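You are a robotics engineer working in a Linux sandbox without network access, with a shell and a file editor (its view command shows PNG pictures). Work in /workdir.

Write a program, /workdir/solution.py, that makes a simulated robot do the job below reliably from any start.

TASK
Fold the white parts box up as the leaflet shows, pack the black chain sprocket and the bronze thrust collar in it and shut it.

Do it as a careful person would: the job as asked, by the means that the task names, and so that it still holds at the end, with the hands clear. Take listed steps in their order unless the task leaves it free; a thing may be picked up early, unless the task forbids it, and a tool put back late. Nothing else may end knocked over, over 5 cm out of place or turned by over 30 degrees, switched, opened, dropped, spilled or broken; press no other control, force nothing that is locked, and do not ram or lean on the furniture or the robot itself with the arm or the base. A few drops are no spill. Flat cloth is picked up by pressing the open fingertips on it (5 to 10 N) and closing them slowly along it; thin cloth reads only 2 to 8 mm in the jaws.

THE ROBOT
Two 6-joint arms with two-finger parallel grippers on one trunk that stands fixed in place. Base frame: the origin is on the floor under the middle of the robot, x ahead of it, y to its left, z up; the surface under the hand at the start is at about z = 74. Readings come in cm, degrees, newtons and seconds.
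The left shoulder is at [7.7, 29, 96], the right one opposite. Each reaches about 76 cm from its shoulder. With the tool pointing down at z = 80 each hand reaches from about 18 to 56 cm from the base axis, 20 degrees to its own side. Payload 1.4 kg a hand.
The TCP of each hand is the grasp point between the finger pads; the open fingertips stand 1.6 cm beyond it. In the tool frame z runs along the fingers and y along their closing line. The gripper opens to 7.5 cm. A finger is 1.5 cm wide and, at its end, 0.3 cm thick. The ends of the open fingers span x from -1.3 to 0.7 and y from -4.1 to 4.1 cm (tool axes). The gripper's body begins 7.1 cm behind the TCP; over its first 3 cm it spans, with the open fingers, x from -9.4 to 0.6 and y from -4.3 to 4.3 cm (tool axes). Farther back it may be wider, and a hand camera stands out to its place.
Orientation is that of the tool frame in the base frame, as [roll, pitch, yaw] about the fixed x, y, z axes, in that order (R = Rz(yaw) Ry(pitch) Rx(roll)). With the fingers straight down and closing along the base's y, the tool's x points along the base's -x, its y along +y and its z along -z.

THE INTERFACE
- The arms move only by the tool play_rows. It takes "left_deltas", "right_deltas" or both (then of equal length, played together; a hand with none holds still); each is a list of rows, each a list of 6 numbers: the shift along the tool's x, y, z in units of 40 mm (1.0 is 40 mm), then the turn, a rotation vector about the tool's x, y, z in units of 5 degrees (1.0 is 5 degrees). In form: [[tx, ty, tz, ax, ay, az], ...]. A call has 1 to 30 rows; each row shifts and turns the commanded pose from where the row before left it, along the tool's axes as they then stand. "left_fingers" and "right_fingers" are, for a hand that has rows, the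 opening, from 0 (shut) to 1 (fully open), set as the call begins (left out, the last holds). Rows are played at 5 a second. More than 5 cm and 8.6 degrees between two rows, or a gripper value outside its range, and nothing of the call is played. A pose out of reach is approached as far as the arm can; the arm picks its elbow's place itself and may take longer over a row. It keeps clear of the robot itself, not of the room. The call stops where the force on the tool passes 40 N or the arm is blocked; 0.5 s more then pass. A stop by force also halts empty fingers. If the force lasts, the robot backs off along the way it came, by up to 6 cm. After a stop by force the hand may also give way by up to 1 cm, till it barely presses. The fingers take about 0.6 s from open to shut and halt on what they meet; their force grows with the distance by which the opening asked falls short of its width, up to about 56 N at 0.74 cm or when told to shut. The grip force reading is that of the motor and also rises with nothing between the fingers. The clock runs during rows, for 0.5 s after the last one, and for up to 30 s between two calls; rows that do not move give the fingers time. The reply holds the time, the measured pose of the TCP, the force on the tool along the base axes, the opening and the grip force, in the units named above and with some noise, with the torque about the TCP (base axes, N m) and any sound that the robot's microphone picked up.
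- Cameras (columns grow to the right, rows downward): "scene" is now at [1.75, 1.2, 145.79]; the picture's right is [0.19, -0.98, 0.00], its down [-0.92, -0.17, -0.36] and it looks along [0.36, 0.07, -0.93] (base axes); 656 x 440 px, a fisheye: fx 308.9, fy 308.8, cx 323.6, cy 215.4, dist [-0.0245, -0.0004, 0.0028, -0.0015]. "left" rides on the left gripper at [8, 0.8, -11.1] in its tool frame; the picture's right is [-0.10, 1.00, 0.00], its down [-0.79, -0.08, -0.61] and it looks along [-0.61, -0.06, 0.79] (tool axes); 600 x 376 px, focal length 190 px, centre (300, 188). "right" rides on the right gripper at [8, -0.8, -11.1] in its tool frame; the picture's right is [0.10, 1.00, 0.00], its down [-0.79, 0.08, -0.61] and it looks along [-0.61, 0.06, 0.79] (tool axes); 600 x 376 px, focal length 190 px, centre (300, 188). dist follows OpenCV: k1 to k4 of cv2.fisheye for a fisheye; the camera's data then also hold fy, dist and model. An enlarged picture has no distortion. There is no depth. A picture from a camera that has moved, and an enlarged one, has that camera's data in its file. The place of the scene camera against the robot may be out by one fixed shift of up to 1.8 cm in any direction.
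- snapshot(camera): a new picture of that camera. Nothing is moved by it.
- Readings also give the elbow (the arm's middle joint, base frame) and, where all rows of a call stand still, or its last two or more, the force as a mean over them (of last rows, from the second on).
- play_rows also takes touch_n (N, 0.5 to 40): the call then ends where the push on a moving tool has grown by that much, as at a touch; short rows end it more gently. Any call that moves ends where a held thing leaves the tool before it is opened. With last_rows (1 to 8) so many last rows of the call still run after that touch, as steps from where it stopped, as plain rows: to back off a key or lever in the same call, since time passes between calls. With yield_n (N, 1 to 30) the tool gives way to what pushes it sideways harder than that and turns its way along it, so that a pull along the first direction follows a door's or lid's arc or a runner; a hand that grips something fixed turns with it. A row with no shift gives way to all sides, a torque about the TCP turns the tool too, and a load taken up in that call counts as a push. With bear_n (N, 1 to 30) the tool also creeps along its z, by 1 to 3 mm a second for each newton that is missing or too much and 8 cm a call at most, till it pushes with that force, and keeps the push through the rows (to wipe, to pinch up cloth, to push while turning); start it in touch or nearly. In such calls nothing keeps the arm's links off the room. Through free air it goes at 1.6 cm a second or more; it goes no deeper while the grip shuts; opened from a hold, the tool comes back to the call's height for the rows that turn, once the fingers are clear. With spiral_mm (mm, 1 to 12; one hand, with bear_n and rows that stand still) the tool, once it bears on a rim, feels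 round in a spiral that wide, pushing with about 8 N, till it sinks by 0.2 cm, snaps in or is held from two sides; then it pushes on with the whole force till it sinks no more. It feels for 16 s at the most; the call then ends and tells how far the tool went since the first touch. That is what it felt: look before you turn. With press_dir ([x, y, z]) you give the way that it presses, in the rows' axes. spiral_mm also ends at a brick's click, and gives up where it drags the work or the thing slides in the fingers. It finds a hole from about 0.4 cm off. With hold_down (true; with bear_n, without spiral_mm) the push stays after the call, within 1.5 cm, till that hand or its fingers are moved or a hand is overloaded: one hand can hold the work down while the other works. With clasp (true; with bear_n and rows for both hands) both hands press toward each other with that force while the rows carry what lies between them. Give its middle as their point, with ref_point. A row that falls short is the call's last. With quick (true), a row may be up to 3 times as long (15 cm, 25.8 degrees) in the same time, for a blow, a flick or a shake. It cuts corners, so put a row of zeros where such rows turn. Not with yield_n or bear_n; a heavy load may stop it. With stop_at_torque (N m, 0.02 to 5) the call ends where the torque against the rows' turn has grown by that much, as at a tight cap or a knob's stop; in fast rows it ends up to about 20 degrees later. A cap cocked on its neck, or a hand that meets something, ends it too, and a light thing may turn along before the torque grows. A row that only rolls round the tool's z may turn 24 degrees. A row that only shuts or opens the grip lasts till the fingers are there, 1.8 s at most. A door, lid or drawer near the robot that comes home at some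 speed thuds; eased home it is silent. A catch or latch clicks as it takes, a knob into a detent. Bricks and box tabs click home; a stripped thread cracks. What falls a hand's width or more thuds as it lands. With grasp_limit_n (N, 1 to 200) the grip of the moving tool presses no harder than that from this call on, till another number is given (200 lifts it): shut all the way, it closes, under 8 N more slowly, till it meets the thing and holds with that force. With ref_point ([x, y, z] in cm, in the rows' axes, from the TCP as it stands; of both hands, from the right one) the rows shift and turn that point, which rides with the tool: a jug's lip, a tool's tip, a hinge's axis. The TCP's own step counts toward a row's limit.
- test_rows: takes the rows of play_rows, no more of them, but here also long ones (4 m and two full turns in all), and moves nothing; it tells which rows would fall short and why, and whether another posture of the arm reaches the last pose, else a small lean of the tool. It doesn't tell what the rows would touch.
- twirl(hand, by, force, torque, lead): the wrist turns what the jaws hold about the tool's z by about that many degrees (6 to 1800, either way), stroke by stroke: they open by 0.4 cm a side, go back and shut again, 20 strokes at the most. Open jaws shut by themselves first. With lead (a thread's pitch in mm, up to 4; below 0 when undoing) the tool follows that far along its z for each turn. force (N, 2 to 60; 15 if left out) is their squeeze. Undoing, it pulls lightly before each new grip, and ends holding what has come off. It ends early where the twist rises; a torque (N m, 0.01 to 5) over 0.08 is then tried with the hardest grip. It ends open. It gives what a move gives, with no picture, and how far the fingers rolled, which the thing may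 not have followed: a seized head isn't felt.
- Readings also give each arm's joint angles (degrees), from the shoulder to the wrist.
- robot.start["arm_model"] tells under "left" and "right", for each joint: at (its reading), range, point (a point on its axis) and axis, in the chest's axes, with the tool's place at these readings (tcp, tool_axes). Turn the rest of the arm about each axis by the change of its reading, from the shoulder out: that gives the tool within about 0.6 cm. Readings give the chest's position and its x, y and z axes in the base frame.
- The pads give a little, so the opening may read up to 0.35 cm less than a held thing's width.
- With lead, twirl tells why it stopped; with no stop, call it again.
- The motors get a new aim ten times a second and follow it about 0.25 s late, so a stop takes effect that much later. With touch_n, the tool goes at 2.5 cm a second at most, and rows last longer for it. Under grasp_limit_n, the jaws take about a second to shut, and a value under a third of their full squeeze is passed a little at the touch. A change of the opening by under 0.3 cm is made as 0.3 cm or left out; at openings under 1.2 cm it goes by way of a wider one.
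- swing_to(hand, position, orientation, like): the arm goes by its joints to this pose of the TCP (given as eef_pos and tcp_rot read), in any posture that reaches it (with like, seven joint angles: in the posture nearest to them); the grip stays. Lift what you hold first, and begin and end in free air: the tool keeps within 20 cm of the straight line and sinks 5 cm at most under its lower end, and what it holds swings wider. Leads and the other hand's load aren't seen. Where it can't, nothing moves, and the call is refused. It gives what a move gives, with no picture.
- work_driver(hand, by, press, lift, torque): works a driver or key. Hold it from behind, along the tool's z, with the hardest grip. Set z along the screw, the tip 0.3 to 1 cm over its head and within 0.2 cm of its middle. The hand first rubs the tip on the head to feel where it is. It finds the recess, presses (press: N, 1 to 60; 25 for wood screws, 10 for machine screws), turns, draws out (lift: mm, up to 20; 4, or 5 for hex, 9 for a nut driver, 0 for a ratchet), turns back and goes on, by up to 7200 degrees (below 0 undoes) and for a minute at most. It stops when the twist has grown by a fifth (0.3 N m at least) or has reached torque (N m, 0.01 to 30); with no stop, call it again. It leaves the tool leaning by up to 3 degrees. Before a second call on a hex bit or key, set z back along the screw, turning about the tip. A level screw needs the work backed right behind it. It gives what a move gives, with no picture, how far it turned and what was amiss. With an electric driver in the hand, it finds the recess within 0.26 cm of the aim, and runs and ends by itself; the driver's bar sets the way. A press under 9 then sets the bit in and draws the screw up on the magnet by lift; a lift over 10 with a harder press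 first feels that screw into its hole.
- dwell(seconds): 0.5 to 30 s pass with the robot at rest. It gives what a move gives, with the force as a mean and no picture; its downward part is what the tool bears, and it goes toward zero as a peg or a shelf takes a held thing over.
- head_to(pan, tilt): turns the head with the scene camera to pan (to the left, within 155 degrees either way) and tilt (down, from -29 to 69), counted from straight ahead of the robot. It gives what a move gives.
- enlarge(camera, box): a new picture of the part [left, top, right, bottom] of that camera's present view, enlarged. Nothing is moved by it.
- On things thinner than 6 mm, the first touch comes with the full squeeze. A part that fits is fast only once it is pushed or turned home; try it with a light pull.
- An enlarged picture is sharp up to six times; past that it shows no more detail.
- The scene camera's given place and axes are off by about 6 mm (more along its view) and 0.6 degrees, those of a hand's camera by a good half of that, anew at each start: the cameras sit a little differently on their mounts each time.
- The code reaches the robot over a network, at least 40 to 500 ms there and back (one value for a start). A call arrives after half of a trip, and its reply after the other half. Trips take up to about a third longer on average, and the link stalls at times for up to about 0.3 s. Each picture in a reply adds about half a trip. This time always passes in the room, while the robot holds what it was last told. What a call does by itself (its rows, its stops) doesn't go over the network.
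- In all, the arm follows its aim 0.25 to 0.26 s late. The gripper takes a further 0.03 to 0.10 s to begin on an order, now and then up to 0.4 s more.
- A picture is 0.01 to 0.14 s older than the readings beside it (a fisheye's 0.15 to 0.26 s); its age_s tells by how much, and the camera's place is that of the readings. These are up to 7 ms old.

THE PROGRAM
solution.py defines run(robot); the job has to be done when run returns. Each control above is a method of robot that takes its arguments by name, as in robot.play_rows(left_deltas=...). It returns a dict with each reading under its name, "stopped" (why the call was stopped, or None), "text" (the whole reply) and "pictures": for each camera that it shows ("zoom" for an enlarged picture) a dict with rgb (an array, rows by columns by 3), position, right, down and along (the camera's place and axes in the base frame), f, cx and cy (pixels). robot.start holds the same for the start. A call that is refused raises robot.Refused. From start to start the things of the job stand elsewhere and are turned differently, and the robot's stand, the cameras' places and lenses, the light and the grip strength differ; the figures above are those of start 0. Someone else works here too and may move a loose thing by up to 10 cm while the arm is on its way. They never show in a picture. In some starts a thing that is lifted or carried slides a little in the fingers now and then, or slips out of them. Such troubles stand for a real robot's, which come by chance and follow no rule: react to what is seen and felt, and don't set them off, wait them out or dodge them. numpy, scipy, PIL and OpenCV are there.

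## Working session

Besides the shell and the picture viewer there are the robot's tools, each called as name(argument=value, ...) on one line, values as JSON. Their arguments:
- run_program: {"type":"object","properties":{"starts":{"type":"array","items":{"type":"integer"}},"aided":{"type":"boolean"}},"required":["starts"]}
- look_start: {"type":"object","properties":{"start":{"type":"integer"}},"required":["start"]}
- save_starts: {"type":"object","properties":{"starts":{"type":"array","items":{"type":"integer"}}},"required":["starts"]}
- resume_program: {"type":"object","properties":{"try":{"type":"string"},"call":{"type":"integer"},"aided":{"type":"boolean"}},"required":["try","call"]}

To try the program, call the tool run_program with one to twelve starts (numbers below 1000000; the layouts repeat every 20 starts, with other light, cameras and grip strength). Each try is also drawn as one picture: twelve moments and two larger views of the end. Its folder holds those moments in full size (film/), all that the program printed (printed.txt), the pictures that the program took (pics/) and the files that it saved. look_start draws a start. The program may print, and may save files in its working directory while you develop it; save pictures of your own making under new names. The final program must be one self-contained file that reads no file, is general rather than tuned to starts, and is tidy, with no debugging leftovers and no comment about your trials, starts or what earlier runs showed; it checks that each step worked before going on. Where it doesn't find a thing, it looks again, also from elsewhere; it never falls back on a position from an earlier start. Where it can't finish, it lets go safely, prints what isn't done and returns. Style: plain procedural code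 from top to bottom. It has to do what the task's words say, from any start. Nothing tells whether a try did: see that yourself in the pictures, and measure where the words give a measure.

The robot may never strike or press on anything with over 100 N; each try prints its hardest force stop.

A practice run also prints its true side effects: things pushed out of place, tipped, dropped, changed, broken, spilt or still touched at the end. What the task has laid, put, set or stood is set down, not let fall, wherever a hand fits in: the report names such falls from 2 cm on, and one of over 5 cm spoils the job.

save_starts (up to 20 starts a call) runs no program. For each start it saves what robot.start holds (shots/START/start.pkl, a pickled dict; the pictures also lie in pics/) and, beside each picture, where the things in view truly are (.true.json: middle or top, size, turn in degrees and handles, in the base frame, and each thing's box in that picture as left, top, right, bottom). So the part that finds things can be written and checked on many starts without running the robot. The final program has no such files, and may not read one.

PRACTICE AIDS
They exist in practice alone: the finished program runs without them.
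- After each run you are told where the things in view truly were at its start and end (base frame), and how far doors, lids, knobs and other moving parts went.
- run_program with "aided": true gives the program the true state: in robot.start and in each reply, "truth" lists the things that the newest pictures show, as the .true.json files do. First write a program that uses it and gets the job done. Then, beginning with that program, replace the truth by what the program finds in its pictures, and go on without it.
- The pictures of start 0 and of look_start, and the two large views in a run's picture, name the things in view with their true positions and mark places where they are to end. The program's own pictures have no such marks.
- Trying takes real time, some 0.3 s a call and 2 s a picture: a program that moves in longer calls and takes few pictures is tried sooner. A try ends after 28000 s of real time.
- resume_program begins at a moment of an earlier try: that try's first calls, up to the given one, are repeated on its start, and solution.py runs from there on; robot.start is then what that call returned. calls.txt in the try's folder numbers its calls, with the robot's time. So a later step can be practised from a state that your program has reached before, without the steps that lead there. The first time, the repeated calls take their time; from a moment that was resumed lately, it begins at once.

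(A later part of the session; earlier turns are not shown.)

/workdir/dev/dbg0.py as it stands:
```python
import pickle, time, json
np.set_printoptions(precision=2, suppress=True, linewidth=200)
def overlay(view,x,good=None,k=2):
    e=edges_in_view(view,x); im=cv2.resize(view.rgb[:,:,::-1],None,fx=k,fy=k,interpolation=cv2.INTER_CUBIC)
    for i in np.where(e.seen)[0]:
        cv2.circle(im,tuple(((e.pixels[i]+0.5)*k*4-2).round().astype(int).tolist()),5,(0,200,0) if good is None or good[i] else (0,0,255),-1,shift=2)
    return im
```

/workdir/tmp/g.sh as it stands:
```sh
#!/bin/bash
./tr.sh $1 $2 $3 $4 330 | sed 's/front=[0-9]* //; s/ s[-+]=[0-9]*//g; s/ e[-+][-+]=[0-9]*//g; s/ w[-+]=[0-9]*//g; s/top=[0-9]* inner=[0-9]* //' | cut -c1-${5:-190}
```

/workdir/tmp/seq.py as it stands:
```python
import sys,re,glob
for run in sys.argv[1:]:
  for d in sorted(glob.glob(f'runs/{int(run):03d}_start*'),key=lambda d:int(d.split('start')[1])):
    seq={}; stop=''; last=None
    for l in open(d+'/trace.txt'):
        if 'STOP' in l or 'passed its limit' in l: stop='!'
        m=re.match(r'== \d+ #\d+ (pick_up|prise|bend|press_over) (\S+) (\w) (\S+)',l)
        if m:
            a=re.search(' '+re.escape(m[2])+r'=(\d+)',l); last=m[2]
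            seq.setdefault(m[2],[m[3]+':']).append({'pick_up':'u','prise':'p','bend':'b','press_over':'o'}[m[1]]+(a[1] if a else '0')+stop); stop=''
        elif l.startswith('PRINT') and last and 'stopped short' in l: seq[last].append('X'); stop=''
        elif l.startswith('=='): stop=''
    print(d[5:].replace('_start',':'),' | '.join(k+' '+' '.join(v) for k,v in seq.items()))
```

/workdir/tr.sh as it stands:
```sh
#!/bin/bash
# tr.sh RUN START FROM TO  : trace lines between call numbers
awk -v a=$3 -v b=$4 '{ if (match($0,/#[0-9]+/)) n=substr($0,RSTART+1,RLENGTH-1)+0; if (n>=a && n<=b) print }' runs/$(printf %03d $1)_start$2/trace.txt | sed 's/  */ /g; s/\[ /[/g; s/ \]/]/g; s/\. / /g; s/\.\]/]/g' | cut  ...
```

```bash
cd /workdir && export OMP_NUM_THREADS=1; for s in 23 25 27 36 22 28 37 21; do echo "--- $s"; grep "STOP\|PRINT.*again" runs/083_start$s/trace.txt | sed 's/  */ /g' | cut -c1-190; done; python3 tmp/seq.py 83 | cut -c1-250
```

```text
--- 23
#99 pick_up:6 l [10. -0.3 0.1] d [0. 0. 0.] F [ 2. -0. 5.] op 5.17 g 12 STOP inner=21 B[38.3, 14.9, 74.1],9,0
--- 25
#78 pick_up:6 l [ 0.4 -17. 0.5] d [0. 0. 0.] F [-1. -1. 2.] op 5.41 g 0 STOP B[38.7, 28.9, 74.2],0,0
#160 pick_up:6 l [-10.7 -0.2 0.4] d [0. 0. 0.] F [-1. -1. 3.] op 4.99 g 6 STOP inner=23 s+=78 B[33.7, 16.8, 74.1],24,0
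#360 prise:10 l [ 5.9 22. 1.5] d [0. 0. 0.] F [ 1. 1. -3.] op 3.36 g 0 STOP top=86 inner=93 s-=91 e-+=86 s+=89 w+=76 e+-=90 e++=84 B[32.0, 4.2, 74.2],10,0
PRINT #360 the left hand stopped short: stopped in row 9 (left hand): the force on the tool passed its limit at 52 N (the readings are from after the stop); the commanded pose is now the mea
PRINT #493 a part isn't where it was; trying again
--- 27
#349 prise:10 l [ 5.4 21.8 1.8] d [0. 0. 0.] F [-1. -0. 2.] op 3.08 g 2 STOP top=88 inner=92 s-=89 e-+=86 s+=89 w+=87 e+-=90 e++=86 B[33.1, 4.8, 74.2],-3,0
PRINT #349 the left hand stopped short: stopped in row 9 (left hand): the force on the tool passed its limit at 43 N (the readings are from after the stop); the commanded pose is now the mea
--- 36
#396 pick_up:6 l [-9.4 22.5 0.5] d [0. 0. 0.] F [-0. -0. 1.] op 4.90 g 0 STOP top=89 inner=90 s-=91 e--=90 e-+=85 s+=89 w+=89 e++=86 B[35.1, 2.7, 74.2],-2,0
--- 22
#116 prise:10 l [8.8 0. 2.2] d [0. 0. 0.] F [-2. 0. 6.] op 4.52 g 6 STOP inner=21 s+=70 B[35.4, 15.7, 74.1],7,0
PRINT #116 the left hand stopped short: stopped in row 9 (left hand): the force on the tool passed its limit at 40 N (the readings are from after the stop); the commanded pose is now the mea
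#385 prise:10 l [ 6. 22. 1.4] d [0. 0. 0.] F [-2. -1. 2.] op 3.10 g 0 STOP top=89 inner=90 s-=91 e-+=86 s+=89 w+=11 e+-=90 e++=86 B[31.7, 5.9, 74.2],2,0
PRINT #385 the left hand stopped short: stopped in row 9 (left hand): the force on the tool passed its limit at 41 N (the readings are from after the stop); the commanded pose is now the mea
#446 pick_up:6 l [-9.4 22. 0.2] d [0. 0. 0.] F [-1. -1. 1.] op 5.42 g 0 STOP top=89 inner=90 s-=91 e--=90 e-+=86 s+=90 w+=94 e++=85 B[36.1, 5.8, 74.2],-6,0
--- 28
PRINT #51 a part isn't where it was; trying again
PRINT #74 the part isn't in the fingers; trying again
PRINT #547 the lid isn't seen; trying again
--- 37
PRINT #469 the part isn't in the fingers; trying again
--- 21
PRINT #463 a part isn't where it was; trying again
083:21 inner l: u22 | s+ l: u23 p40 p67 o78 | s- l: u23 p35 p64 o72 o79 | w+ l: u24 p57 o94 | w- l: u24 p39 p64 o89 | flap l: u23 p60
083:22 inner l: u21 | s+ l: u23 X p67 o79 | s- l: u25 p37 p64 o72 o78 | w+ l: u24 p9 u32 X u32 p67 o94 | w- l: u0! u23 p39 p65 o88 | flap l: u24 p61
083:23 inner l: u21 | s+ l: u0! u21 p34 p67 o73 o78 | s- r: u22 p36 p67 o77 | w+ l: u23 p44 p68 o91 | w- l: u24 p54 p66 o89 | flap l: u23 p59
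083:25 inner l: u0! u23 | s+ l: u24 p37 p68 o78 | s- l: u0! u22 p36 p67 o78 | w+ l: u24 p45 X o90 | w- l: u22 p59 o93 | flap l: u23 p56
083:27 inner l: u21 | s+ l: u23 p41 p69 o79 | s- l: u0 u23 p36 p64 o75 | w+ l: u19 p38 X o93 | w- l: u24 p47 p66 o88 | flap l: u24 p59
083:28 inner r: u22 | s+ l: u23 p40 p68 o75 | s- l: u23 p36 p66 o76 | w+ l: u24 p66 o94 | w- l: u23 p60 o89 | flap l: u23 p60
083:31 inner l: u21 | s+ l: u0! u0 u18 p34 p67 o79 | s- l: u0 u0 u23 p35 p66 o78 | w+ l: u24 p64 o93 | w- l: u0! u23 p39 p64 o88 | flap l: u23 p58
083:32 inner l: u21 | s+ l: u23 p41 p68 o79 | s- l: u0 u0 u23 p36 p64 o72 o79 | w+ l: u24 p64 o89 o98 | w- l: u25 p57 o86 o92 | flap l: u24 p52
083:34 inner l: u22 | s+ l: u23 p63 o76 | s- l: u23 p36 p65 o76 | w+ l: u24 p66 o92 | w- l: u24 p38 p66 o91 | flap l: u23 p60
083:36 inner l: u21 | s+ l: u23 p37 p68 o78 | s- l: u0 u20 p35 p65 o73 o78 | w+ l: u24 p64 o89 | w- l: u0! u23 p37 p64 o88 o94 | flap l: u23 p59
083:37 inner r: u21 | s+ r: u22 p35 p67 o77 | s- r: u23 p36 p65 o75 | w+ l: u24 p68 o90 | w- l: u24 p63 o88 o94 | flap l: u23 p59
083:38 inner l: u22 | s- l: u23 p36 p66 o76 | s+ l: u0 u21 p36 p66 o76 | w- l: u24 p64 o90 | w+ l: u23 p64 o93 | flap l: u24 p62
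```

```bash
cd /workdir && f() { ./tr.sh 83 $1 $2 $3 330 | grep -v '>>\|look\|^==' | sed 's/top=[0-9]* inner=[0-9]* //; s/ e[-+][-+]=[0-9]*//g; s/ B\[.*//; s/inner=2. //; s/ s-=[89].//; s/ s+=89//' | cut -c1-140; echo; }; f 25 353 360; f 27 342 349; f 22 109 116; f 22 372 385; f 34 330 345 | grep "pin\|prise"
```

```text
#355 pin:3 l [7.7 22 1.2] d [-0.1 0.1 -0.1] F [0 -0 1] op 7.49 g 0 w+=45
#356 pin:4 l [7.7 22 -0.1] d [-0.2 0.2 0.5] F [-0 2 13] op 7.49 g 0 w+=45
#357 pin:5 l [7.7 22 0.2] d [-0.2 0.2 0.2] F [-2 1 18] op 7.49 g 0 w+=45
#358 prise:6 l [7.1 22 0.2] d [-1.3 0.2 0.2] F [-3 2 22] op 3.90 g 12 w+=87
#359 prise:9 l [8 22 0.5] d [-2.2 0.2 0] F [2 1 24] op 3.90 g 11 w+=90
#360 prise:10 l [5.9 22 1.5] d [0 0 0] F [1 1 -3] op 3.36 g 0 STOP w+=76
PRINT #360 the left hand stopped short: stopped in row 9 (left hand): the force on the tool passed its limit at 52 N (the readings are from 

#344 pin:3 l [8 22 1.2] d [-0.1 -0.3 0.1] F [1 0 2] op 7.48 g 0 inner=92 w+=38
#345 pin:4 l [8 22 -0.1] d [-0.3 -0.3 0.4] F [-1 -0 9] op 7.45 g 0 w+=38
#346 pin:5 l [8 22 0.2] d [-0.5 -0.4 0] F [1 2 15] op 7.45 g 0 w+=38
#347 prise:6 l [7.4 22 0.2] d [-0.8 -0.3 0] F [3 -1 21] op 5.52 g 2 w+=60
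#348 prise:9 l [8.1 22 0.5] d [-2.7 -0.2 -0.3] F [4 -0 22] op 3.50 g 6 w+=88
#349 prise:10 l [5.4 21.8 1.8] d [0 0 0] F [-1 -0 2] op 3.08 g 2 STOP w+=87
PRINT #349 the left hand stopped short: stopped in row 9 (left hand): the force on the tool passed its limit at 43 N (the readings are from 

#109 travel:9 l [9.4 -0 10.1] d [0.3 -0 0.3] F [-6 3 -0] op 7.45 g 0 s+=23
#111 pin:3 l [9.9 -0 1.2] d [0.4 0.2 0.3] F [1 -0 1] op 7.45 g 0 s+=23
#112 pin:4 l [9.9 -0 -0.1] d [0.2 0.3 0.4] F [1 1 9] op 7.45 g 0 s+=23
#113 pin:5 l [9.9 -0 0.2] d [0.1 0.2 0] F [4 -1 16] op 7.43 g 0 s+=23
#114 prise:6 l [9.3 -0 0.2] d [0.3 0.2 0] F [5 -1 20] op 6.39 g 9 s+=24
#115 prise:9 l [9.6 -0 0.5] d [-0.1 0.4 -0.1] F [5 0 21] op 6.10 g 10 s+=29
#116 prise:10 l [8.8 0 2.2] d [0 0 0] F [-2 0 6] op 4.52 g 6 STOP s+=70
PRINT #116 the left hand stopped short: stopped in row 9 (left hand): the force on the tool passed its limit at 40 N (the readings are from 

#372 pick_up:10 l [8.9 22 0.5] d [-0.5 -0.3 -0] F [4 0 20] op 4.37 g 16 w+=20
#373 pick_up:10 l [8.1 22 1.6] d [-1 -0.3 -0.3] F [-2 -1 27] op 4.27 g 16 w+=60
#374 pick_up:12 l [8.1 22 1.6] d [-0.5 -0.4 0.1] F [-4 -1 22] op 4.25 g 15 w+=60
#375 unpin:1 l [9.5 22 2.5] d [-0.2 -0.4 0.2] F [-1 -1 0] op 7.43 g 0 w+=32
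#376 unpin:2 l [10.1 22 5.3] d [-0.3 0.1 -0.1] F [-3 -0 0] op 7.45 g 0 w+=32
#377 rise:5 l [10.1 22 8] d [-0.2 0.1 0.2] F [-1 -1 -2] op 7.45 g 0 w+=32
#378 travel:9 l [9 22 10.1] d [-0.4 -0 -0.1] F [-5 -0 -0] op 7.45 g 0 w+=32
#380 pin:3 l [8.3 22 1.2] d [-0.2 0.1 -0] F [1 1 3] op 7.45 g 0 w+=20
#381 pin:4 l [8.3 22 -0.1] d [-0.2 0.1 0.4] F [0 0 10] op 7.43 g 0
#382 pin:5 l [8.3 22 0.2] d [-0.1 -0 0.1] F [2 2 15] op 7.45 g 0
#383 prise:6 l [7.8 22 0.2] d [-0.2 0 0] F [3 1 21] op 5.56 g 6
#384 prise:9 l [8.4 22 0.5] d [-1.9 -0 -0.2] F [2 -1 24] op 3.49 g 1 w+=5
#385 prise:10 l [6 22 1.4] d [0 0 0] F [-2 -1 2] op 3.10 g 0 STOP w+=11
PRINT #385 the left hand stopped short: stopped in row 9 (left hand): the force on the tool passed its limit at 41 N (the readings are from 
```

```bash
cd /workdir && f() { ./tr.sh 83 $1 $2 $3 330 | sed 's/top=[0-9]* inner=[0-9]* //; s/ e[-+][-+]=[0-9]*//g; s/ B\[.*//; s/est \[.*\]\] //; s/ s-=[89].//; s/ s+=[89].//; s/front=.. //; s/ w[-+]=..//g' | cut -c1-175; echo; }; f 28 63 75; f 37 462 470; f 28 540 560 | grep -v let_go; f 25 488 493; f 21 459 463
```

```text
#64 take:13 r [23.7 -21.2 5.5] d [0.3 0.1 0.7] F [0 1 2] op 7.48 g 0 tip [58.7 -7.9 80] bla[59.7, -8.1, 74.8]t0 bro[29.9, -32.9, 74.8]t0
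#66 take:13 r [23.7 -21.2 2.5] d [0.2 0.1 0.6] F [-1 1 2] op 7.48 g 0 tip [58.6 -7.7 77] bla[59.7, -8.1, 74.8]t0 bro[29.9, -32.9, 74.8]t0
#67 steer:2 r [23.7 -21.2 0.7] d [0.4 0.1 0.8] F [1 0 2] op 7.48 g 0 tip [58.8 -7.6 75.4] bla[59.7, -8.1, 74.8]t0 bro[29.9, -32.9, 74.8]t0
#68 steer:6 r [23.5 -21.3 0.2] d [-0.1 0.2 0] F [6 1 -1] op 7.48 g 0 tip [58.3 -8.1 74.3] bla[59.7, -8.1, 74.8]t0 bro[29.9, -32.9, 74.8]t0
#69 take:16 r [23.5 -21.3 0.2] d [0.1 0.1 0.2] F [7 0 -2] op 0.00 g 40 tip [58.4 -8.1 74.5] bla[61.3, -7.5, 74.8]t0 bro[29.9, -32.9, 74.8]t0
#70 take:18 r [23.5 -21.3 0.2] d [0 0.1 0.2] F [3 1 -1] op 3.60 g 0 tip [58.4 -8.1 74.5] bla[61.3, -7.5, 74.8]t0 bro[29.9, -32.9, 74.8]t0
#71 take:21 r [23.5 -21.3 -0.3] d [-0.2 0.1 0.1] F [-0 1 5] op 3.60 g 0 tip [58.1 -8.2 73.7] bla[61.3, -7.5, 74.8]t0 bro[29.9, -32.9, 74.8]t0
#72 take:23 r [23.5 -21.3 -0.3] d [-0.3 0 0.3] F [-5 0 7] op 0.00 g 7 tip [57.9 -8.3 73.9] bla[61.4, -7.4, 74.8]t0 bro[29.9, -32.9, 74.8]t0
#73 take:23 r [23.5 -21.3 -0.3] d [-0.3 0 0.3] F [-6 -0 8] op 0.00 g 8 tip [57.9 -8.3 73.9] bla[61.4, -7.4, 74.8]t0 bro[29.9, -32.9, 74.8]t0
#74 convey:4 r [23.5 -21.3 1.4] d [-0.5 -0.1 -0.7] F [2 1 -2] op 0.00 g 8 tip [57.9 -8.4 74.9] bla[61.4, -7.4, 74.8]t0 bro[29.9, -32.9, 74.8]t0
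PRINT #74 the part isn't in the fingers; trying again

#462 steer:2 r [20.2 -23.4 1] d [0.1 -0.3 0.4] F [0 0 2] op 7.48 g 0 tip [49.9 -26.6 75.2] bla[32.4, 0.2, 75.1]t0 bro[46.9, -22.2, 74.8]t0
#463 steer:6 r [20.2 -23.2 0.7] d [-0.1 -0.3 0.2] F [-2 -2 2] op 7.48 g 0 tip [49.7 -26.4 74.8] bla[32.4, 0.2, 75.1]t0 bro[46.9, -22.2, 74.8]t0
#464 take:16 r [20.2 -23.2 0.7] d [-0.2 -0.2 0.1] F [-3 -1 2] op 0.00 g 0 tip [49.6 -26.3 74.7] bla[32.4, 0.2, 75.1]t0 bro[46.9, -22.2, 74.8]t0
#465 take:18 r [20.2 -23.2 0.7] d [-0.1 -0.2 -0.1] F [-4 -1 1] op 3.60 g 0 tip [49.7 -26.3 74.6] bla[32.4, 0.2, 75.1]t0 bro[46.9, -22.2, 74.8]t0
#466 take:21 r [20.2 -23.2 0.2] d [-0.2 -0.2 -0.4] F [0 -0 2] op 3.60 g 0 tip [49.6 -26.3 73.8] bla[32.4, 0.2, 75.1]t0 bro[46.9, -22.2, 74.8]t0
#467 take:23 r [20.2 -23.2 0.2] d [-0.2 -0.2 -0.4] F [0 -0 1] op 0.00 g 0 tip [49.6 -26.3 73.7] bla[32.4, 0.2, 75.1]t0 bro[46.9, -22.2, 74.8]t0
#468 take:23 r [20.2 -23.2 0.2] d [-0.3 -0.1 -0.4] F [0 -1 1] op 0.00 g 0 tip [49.5 -26.3 73.7] bla[32.4, 0.2, 75.1]t0 bro[46.9, -22.2, 74.8]t0
#469 convey:4 r [20.2 -23.2 1.9] d [-0.5 -0.2 -0.6] F [2 -0 -3] op 0.00 g 0 tip [49.4 -26.3 75.5] bla[32.4, 0.2, 75.1]t0 bro[46.9, -22.2, 74.8]t0
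PRINT #469 the part isn't in the fingers; trying again

#540 swing_lid:8 l [-1.2 16.1 8.2] d [-0.4 0.1 -0.3] F [-1 2 -4] op 0.00 g 39 back=24 lid=38 flap=60
#541 swing_lid:8 l [-1.2 12.3 9.6] d [-0.1 0.4 -0.4] F [-0 2 -4] op 3.69 g 0 back=50 lid=42 flap=60
#542 swing_lid:8 l [-1.2 9.6 8.6] d [0.1 -0 0.2] F [-4 2 2] op 7.50 g 0 back=74 lid=42
#543 swing_lid:8 l [-1.2 5.8 7.4] d [-0.1 0.1 -0.1] F [-3 5 2] op 7.49 g 0 back=90 lid=52 flap=60
#544 swing_lid:8 l [-1.2 5 6.5] d [-0 0.2 -0.1] F [2 2 4] op 7.50 g 0 back=90 lid=63 flap=60
#545 swing_lid:11 r [-1.2 -7.1 6.9] d [-0.2 -0.6 -0.8] F [1 -1 -4] op 0.00 g 43 back=90 lid=63 flap=60
#546 swing_lid:12 r [-1.2 -12.5 10.5] d [-0.2 0 -0.2] F [-0 2 -3] op 0.00 g 42 back=90 lid=63 flap=60
== 1266 #546 swing_lid lid l back=90 lid=63 flap=60
 look 58 #547 r ok=False 0/0.00 dpose [-1.4 0.2] 1.6 {'top': -5.3, 'inner': 5.4, 'lid': -6.0} 12.3s back=90 lid=63 flap=60
PRINT #547 the lid isn't seen; trying again
#550 rise:5 l [-3.1 7.5 21] d [0.3 -0.1 0.4] F [1 -1 -2] op 7.49 g 0 lid=39 flap=60
#551 park:3 l [-8.9 35.4 23.4] d [-0.4 0.1 -0.4] F [-4 -1 -3] op 7.49 g 0 back=48
#555 rise:5 r [-1.2 -15 21] d [-0 -0.2 -0.1] F [0 1 -2] op 2.50 g 0 lid=36 flap=60
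#556 park:3 r [-12.6 -31.6 23.4] d [-0.3 0.2 -0.1] F [-4 3 -2] op 2.50 g 0 back=48 lid=36 flap=60
 look 59 #559 s ok=True 181/0.73 dpose [-1.3 0.2] -0.3 {'top': -5.3, 'inner': 5.4, 'e-+': 2.7, 'e++': 3.7} 18.4s back=48 lid=36 flap=60
#560 travel:9 l [-1.2 25 18] d [-0.2 -0.1 -0.2] F [-4 1 -1] op 7.49 g 0 back=48 lid=36 flap=60

 look 55 #488 r ok=True 75/0.99 dpose [2.1 -2.4] -2.7 {'top': -2.5, 'inner': 2.8} 0.1s
#490 travel:9 r [-12.1 -27.6 8] d [0 -0.5 0.1] F [3 0 -1] op 7.49 g 0 flap=56
#492 take:13 r [-12 -28.3 5.5] d [0 -0.4 0.1] F [-0 0 3] op 7.49 g 0 tip [29 -29.6 79.6] bla[36.3, 0.2, 75.1]t0 bro[24.7, -25.7, 74.8]t0
PRINT #493 a part isn't where it was; trying again

#460 travel:9 r [12.9 -35.3 8] d [-0.3 -0.6 -0.5] F [3 -0 1] op 7.49 g 0 flap=60
#462 take:13 r [13 -34.6 5.5] d [0 -0.4 0.3] F [-0 -1 2] op 7.49 g 0 tip [50.2 -32.5 79.7] bla[51.5, -41.8, 74.8]t0 bro[38.8, -33.7, 74.8]t0
PRINT #463 a part isn't where it was; trying again
```

```bash
cd /workdir && export OMP_NUM_THREADS=1; cat tmp/v8.py; cat tmp/ov.py; grep -h " look " runs/083_start*/trace.txt | grep -c "ok=True"; grep " look " runs/083_start*/trace.txt | grep "ok=False" | cut -c1-170; for s in 21 22 23 25 27 28 32 34 36 37 38; do echo -n "$s: "; grep " look " runs/083_start$s/trace.txt | tail -8 | grep "lid=" | awk '{printf "%s%s ", $4, $6}'; echo; done
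```

```text
# replays watch looks of a run with variants of the play prior
import sys,json,pickle,glob,time
src=''.join(open(f).read() for f in sorted(glob.glob('src/[a-y]_*.py')))
exec(compile(src,'SRC','exec')); exec(open('dev/dbg0.py').read())
run=int(sys.argv[1])
for d in sorted(glob.glob(f'runs/{run:03d}_start*')):
    s=d.split('start')[1]
    if len(sys.argv)>2 and s not in sys.argv[2:]: continue
    S.arms,LOG,S.table_edge=pickle.load(open(d+'/log.pkl','rb'))
    for k,(v,x0,c0,cr,xt,ro) in enumerate(LOG):
        if 'lid' in cr and 'back' not in cr and 'flap' in cr:
            out=[]
            for f in (1,4,8):
                S.x,S.cov=x0.copy(),c0.copy(); S.x[PLAY]=0; forget(PLAY,f*np.radians([0.1,0.1,0.1,0.25,0.25,0.25])); loosen(CREASES,0.02*(S.x[CREASES]>0.1))
                b=match(v,cr,S.cov,ro); e=np.degrees(b.x-xt)
                out.append(f"{b.good.sum():3d}/{b.share:.2f} L{e[SLOT['lid']]+e[SLOT['back']]:4.0f} F{e[SLOT['flap']]:4.0f} d{(b.x-x0)[:2].round(1)}")
            print(s,k,f"{np.degrees(xt[SLOT['lid']]+xt[SLOT['back']]):.0f}",' | '.join(out),np.degrees(b.x[PLAY]).round(1),flush=True)
# ov.py RUN START:LOOK ... : replays looks, montage of overlays (fit with the true creases if it fails)
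import sys,json,pickle,glob,time
src=''.join(open(f).read() for f in sorted(glob.glob('src/[a-y]_*.py')))
exec(compile(src,'SRC','exec')); exec(open('dev/dbg0.py').read())
ims=[]; cache={}
for a in sys.argv[2:]:
    s,k=map(int,a.split(':'))
    if s not in cache: cache[s]=pickle.load(open(f'runs/{int(sys.argv[1]):03d}_start{s}/log.pkl','rb'))
    S.arms,LOG,S.table_edge=cache[s]; v,x0,c0,cr,xt,ro=LOG[k]
    S.x,S.cov=x0.copy(),c0.copy(); S.x[PLAY]=0; forget(PLAY,np.radians([0.1,0.1,0.1,0.25,0.25,0.25])); loosen(CREASES,0.02*(S.x[CREASES]>0.1))
    b=match(v,cr,S.cov,ro); print(a,v.name,f'{b.good.sum()}/{b.share:.2f}',cr,np.degrees(b.x[3:17]).round(),'\n   true',np.degrees(xt[3:17]).round(),(b.x-xt)[:3])
    im=overlay(v,b.x,b.good,2); ims.append(cv2.resize(im,(900,564),interpolation=cv2.INTER_AREA))
if len(ims)%2: ims.append(ims[0]*0)
cv2.imwrite('tmp/a.png',np.vstack([np.hstack(ims[i:i+2]) for i in range(0,len(ims),2)]))
777
runs/083_start25/trace.txt:  look 6 #19 r ok=False 0/0.00 dpose [ 3.  -1.6] -1.9 {} 0.4s  B[38.7, 28.9, 74.1],0,0
runs/083_start25/trace.txt:  look 8 #23 r ok=False 0/0.00 dpose [ 3.2 -1.7] -2.4 {} 0.2s  B[38.7, 28.9, 74.1],0,0
runs/083_start28/trace.txt:  look 58 #547 r ok=False 0/0.00 dpose [-1.4  0.2] 1.6 {'top': -5.3, 'inner': 5.4, 'lid': -6.0} 12.3s front=90 top=89 inner=91 back=90 lid=63 f
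21: l270/0.75 r105/0.82 r134/0.88 r102/0.87 r106/0.90 
22: l293/0.83 r96/0.79 r136/0.92 r120/0.81 r113/0.83 
23: l246/0.72 r92/0.77 r98/0.64 r70/0.62 r80/0.66 
25: l297/0.88 r82/0.71 r114/0.79 r76/0.59 r112/0.76 
27: r112/0.82 r125/0.82 r91/0.88 r158/0.88 
28: r0/0.00 s181/0.73 l136/0.76 l130/0.77 r83/0.73 r101/0.78 r52/0.62 r107/0.88 
32: l290/0.84 r88/0.80 r124/0.81 r92/0.75 r124/0.79 
34: r65/0.62 r94/0.74 r104/0.78 r117/0.79 r96/0.71 r97/0.78 
36: l283/0.80 r95/0.77 r120/0.78 r114/0.77 r104/0.77 
37: r87/0.71 r120/0.79 r98/0.69 r114/0.73 
38: l68/0.55 l78/0.59 l142/0.93 l137/0.98 l126/0.98 
```

```bash
cd /workdir && export OMP_NUM_THREADS=1; python3 tmp/ov.py 83 28:58 28:62; python3 tmp/v8.py 83 28 38
```

```text
28:58 right 41/0.40 {'lid': (45, 93), 'flap': (45, 96)} [89. 83. 96. 90. 66. 45. 92. 90. 90. 90. 89. 93. 90. 90.] 
   true [90. 89. 91. 90. 63. 60. 90. 89. 90. 90. 89. 94. 90. 90.] [-1.02 -0.03  0.02]
28:62 right 83/0.72 {'lid': (45, 93), 'flap': (45, 96)} [88. 83. 96. 90. 61. 72. 92. 90. 90. 90. 89. 93. 90. 90.] 
   true [90. 89. 91. 90. 61. 60. 90. 89. 90. 90. 89. 94. 90. 90.] [-1.16  0.08  0.  ]
28 58 153  41/0.40 L   3 F -15 d[ 0.4 -0.3] |  84/0.74 L  -0 F  11 d[ 0.1 -0.1] |  87/0.76 L  -0 F   8 d[ 0. -0.] [ 0.2 -0.  -0.  -0.1 -0.4 -0.7]
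28 62 151  83/0.72 L  -0 F  12 d[-0.1 -0.5] |  83/0.73 L  -0 F  11 d[-0.  -0.4] | 102/0.91 L  -0 F  -0 d[ 0.  -0.2] [ 0.1 -0.1 -0.1 -0.2 -0.5  0.1]
28 63 173 101/0.78 L  -0 F -20 d[-0.1  0. ] | 101/0.78 L  -1 F -20 d[-0.1  0.1] | 101/0.78 L  -1 F -20 d[-0.   0.1] [-0.1 -0.1 -0.1 -0.1 -0.2 -0.1]
38 69 148  56/0.46 L  -1 F   5 d[-0.   0.4] |  69/0.55 L  -1 F   1 d[-0.1  0.2] |  67/0.54 L  -2 F  -3 d[-0.1  0. ] [ 0.1 -0.1 -0.   0.8 -0.6 -0.3]
38 70 152  78/0.59 L  -1 F   5 d[-0.1  0.3] |  78/0.59 L  -1 F   2 d[-0.1  0.2] |  78/0.59 L  -1 F   2 d[-0.   0.2] [ 0.1 -0.1  0.   0.2 -0.4  0.1]
38 71 176 142/0.93 L  -1 F -19 d[-0.1  0.1] | 141/0.92 L  -1 F -18 d[-0.2  0.1] | 141/0.92 L  -1 F -18 d[-0.2  0.1] [ 0.1  0.1 -0.   0.3  0.3  0.5]
```

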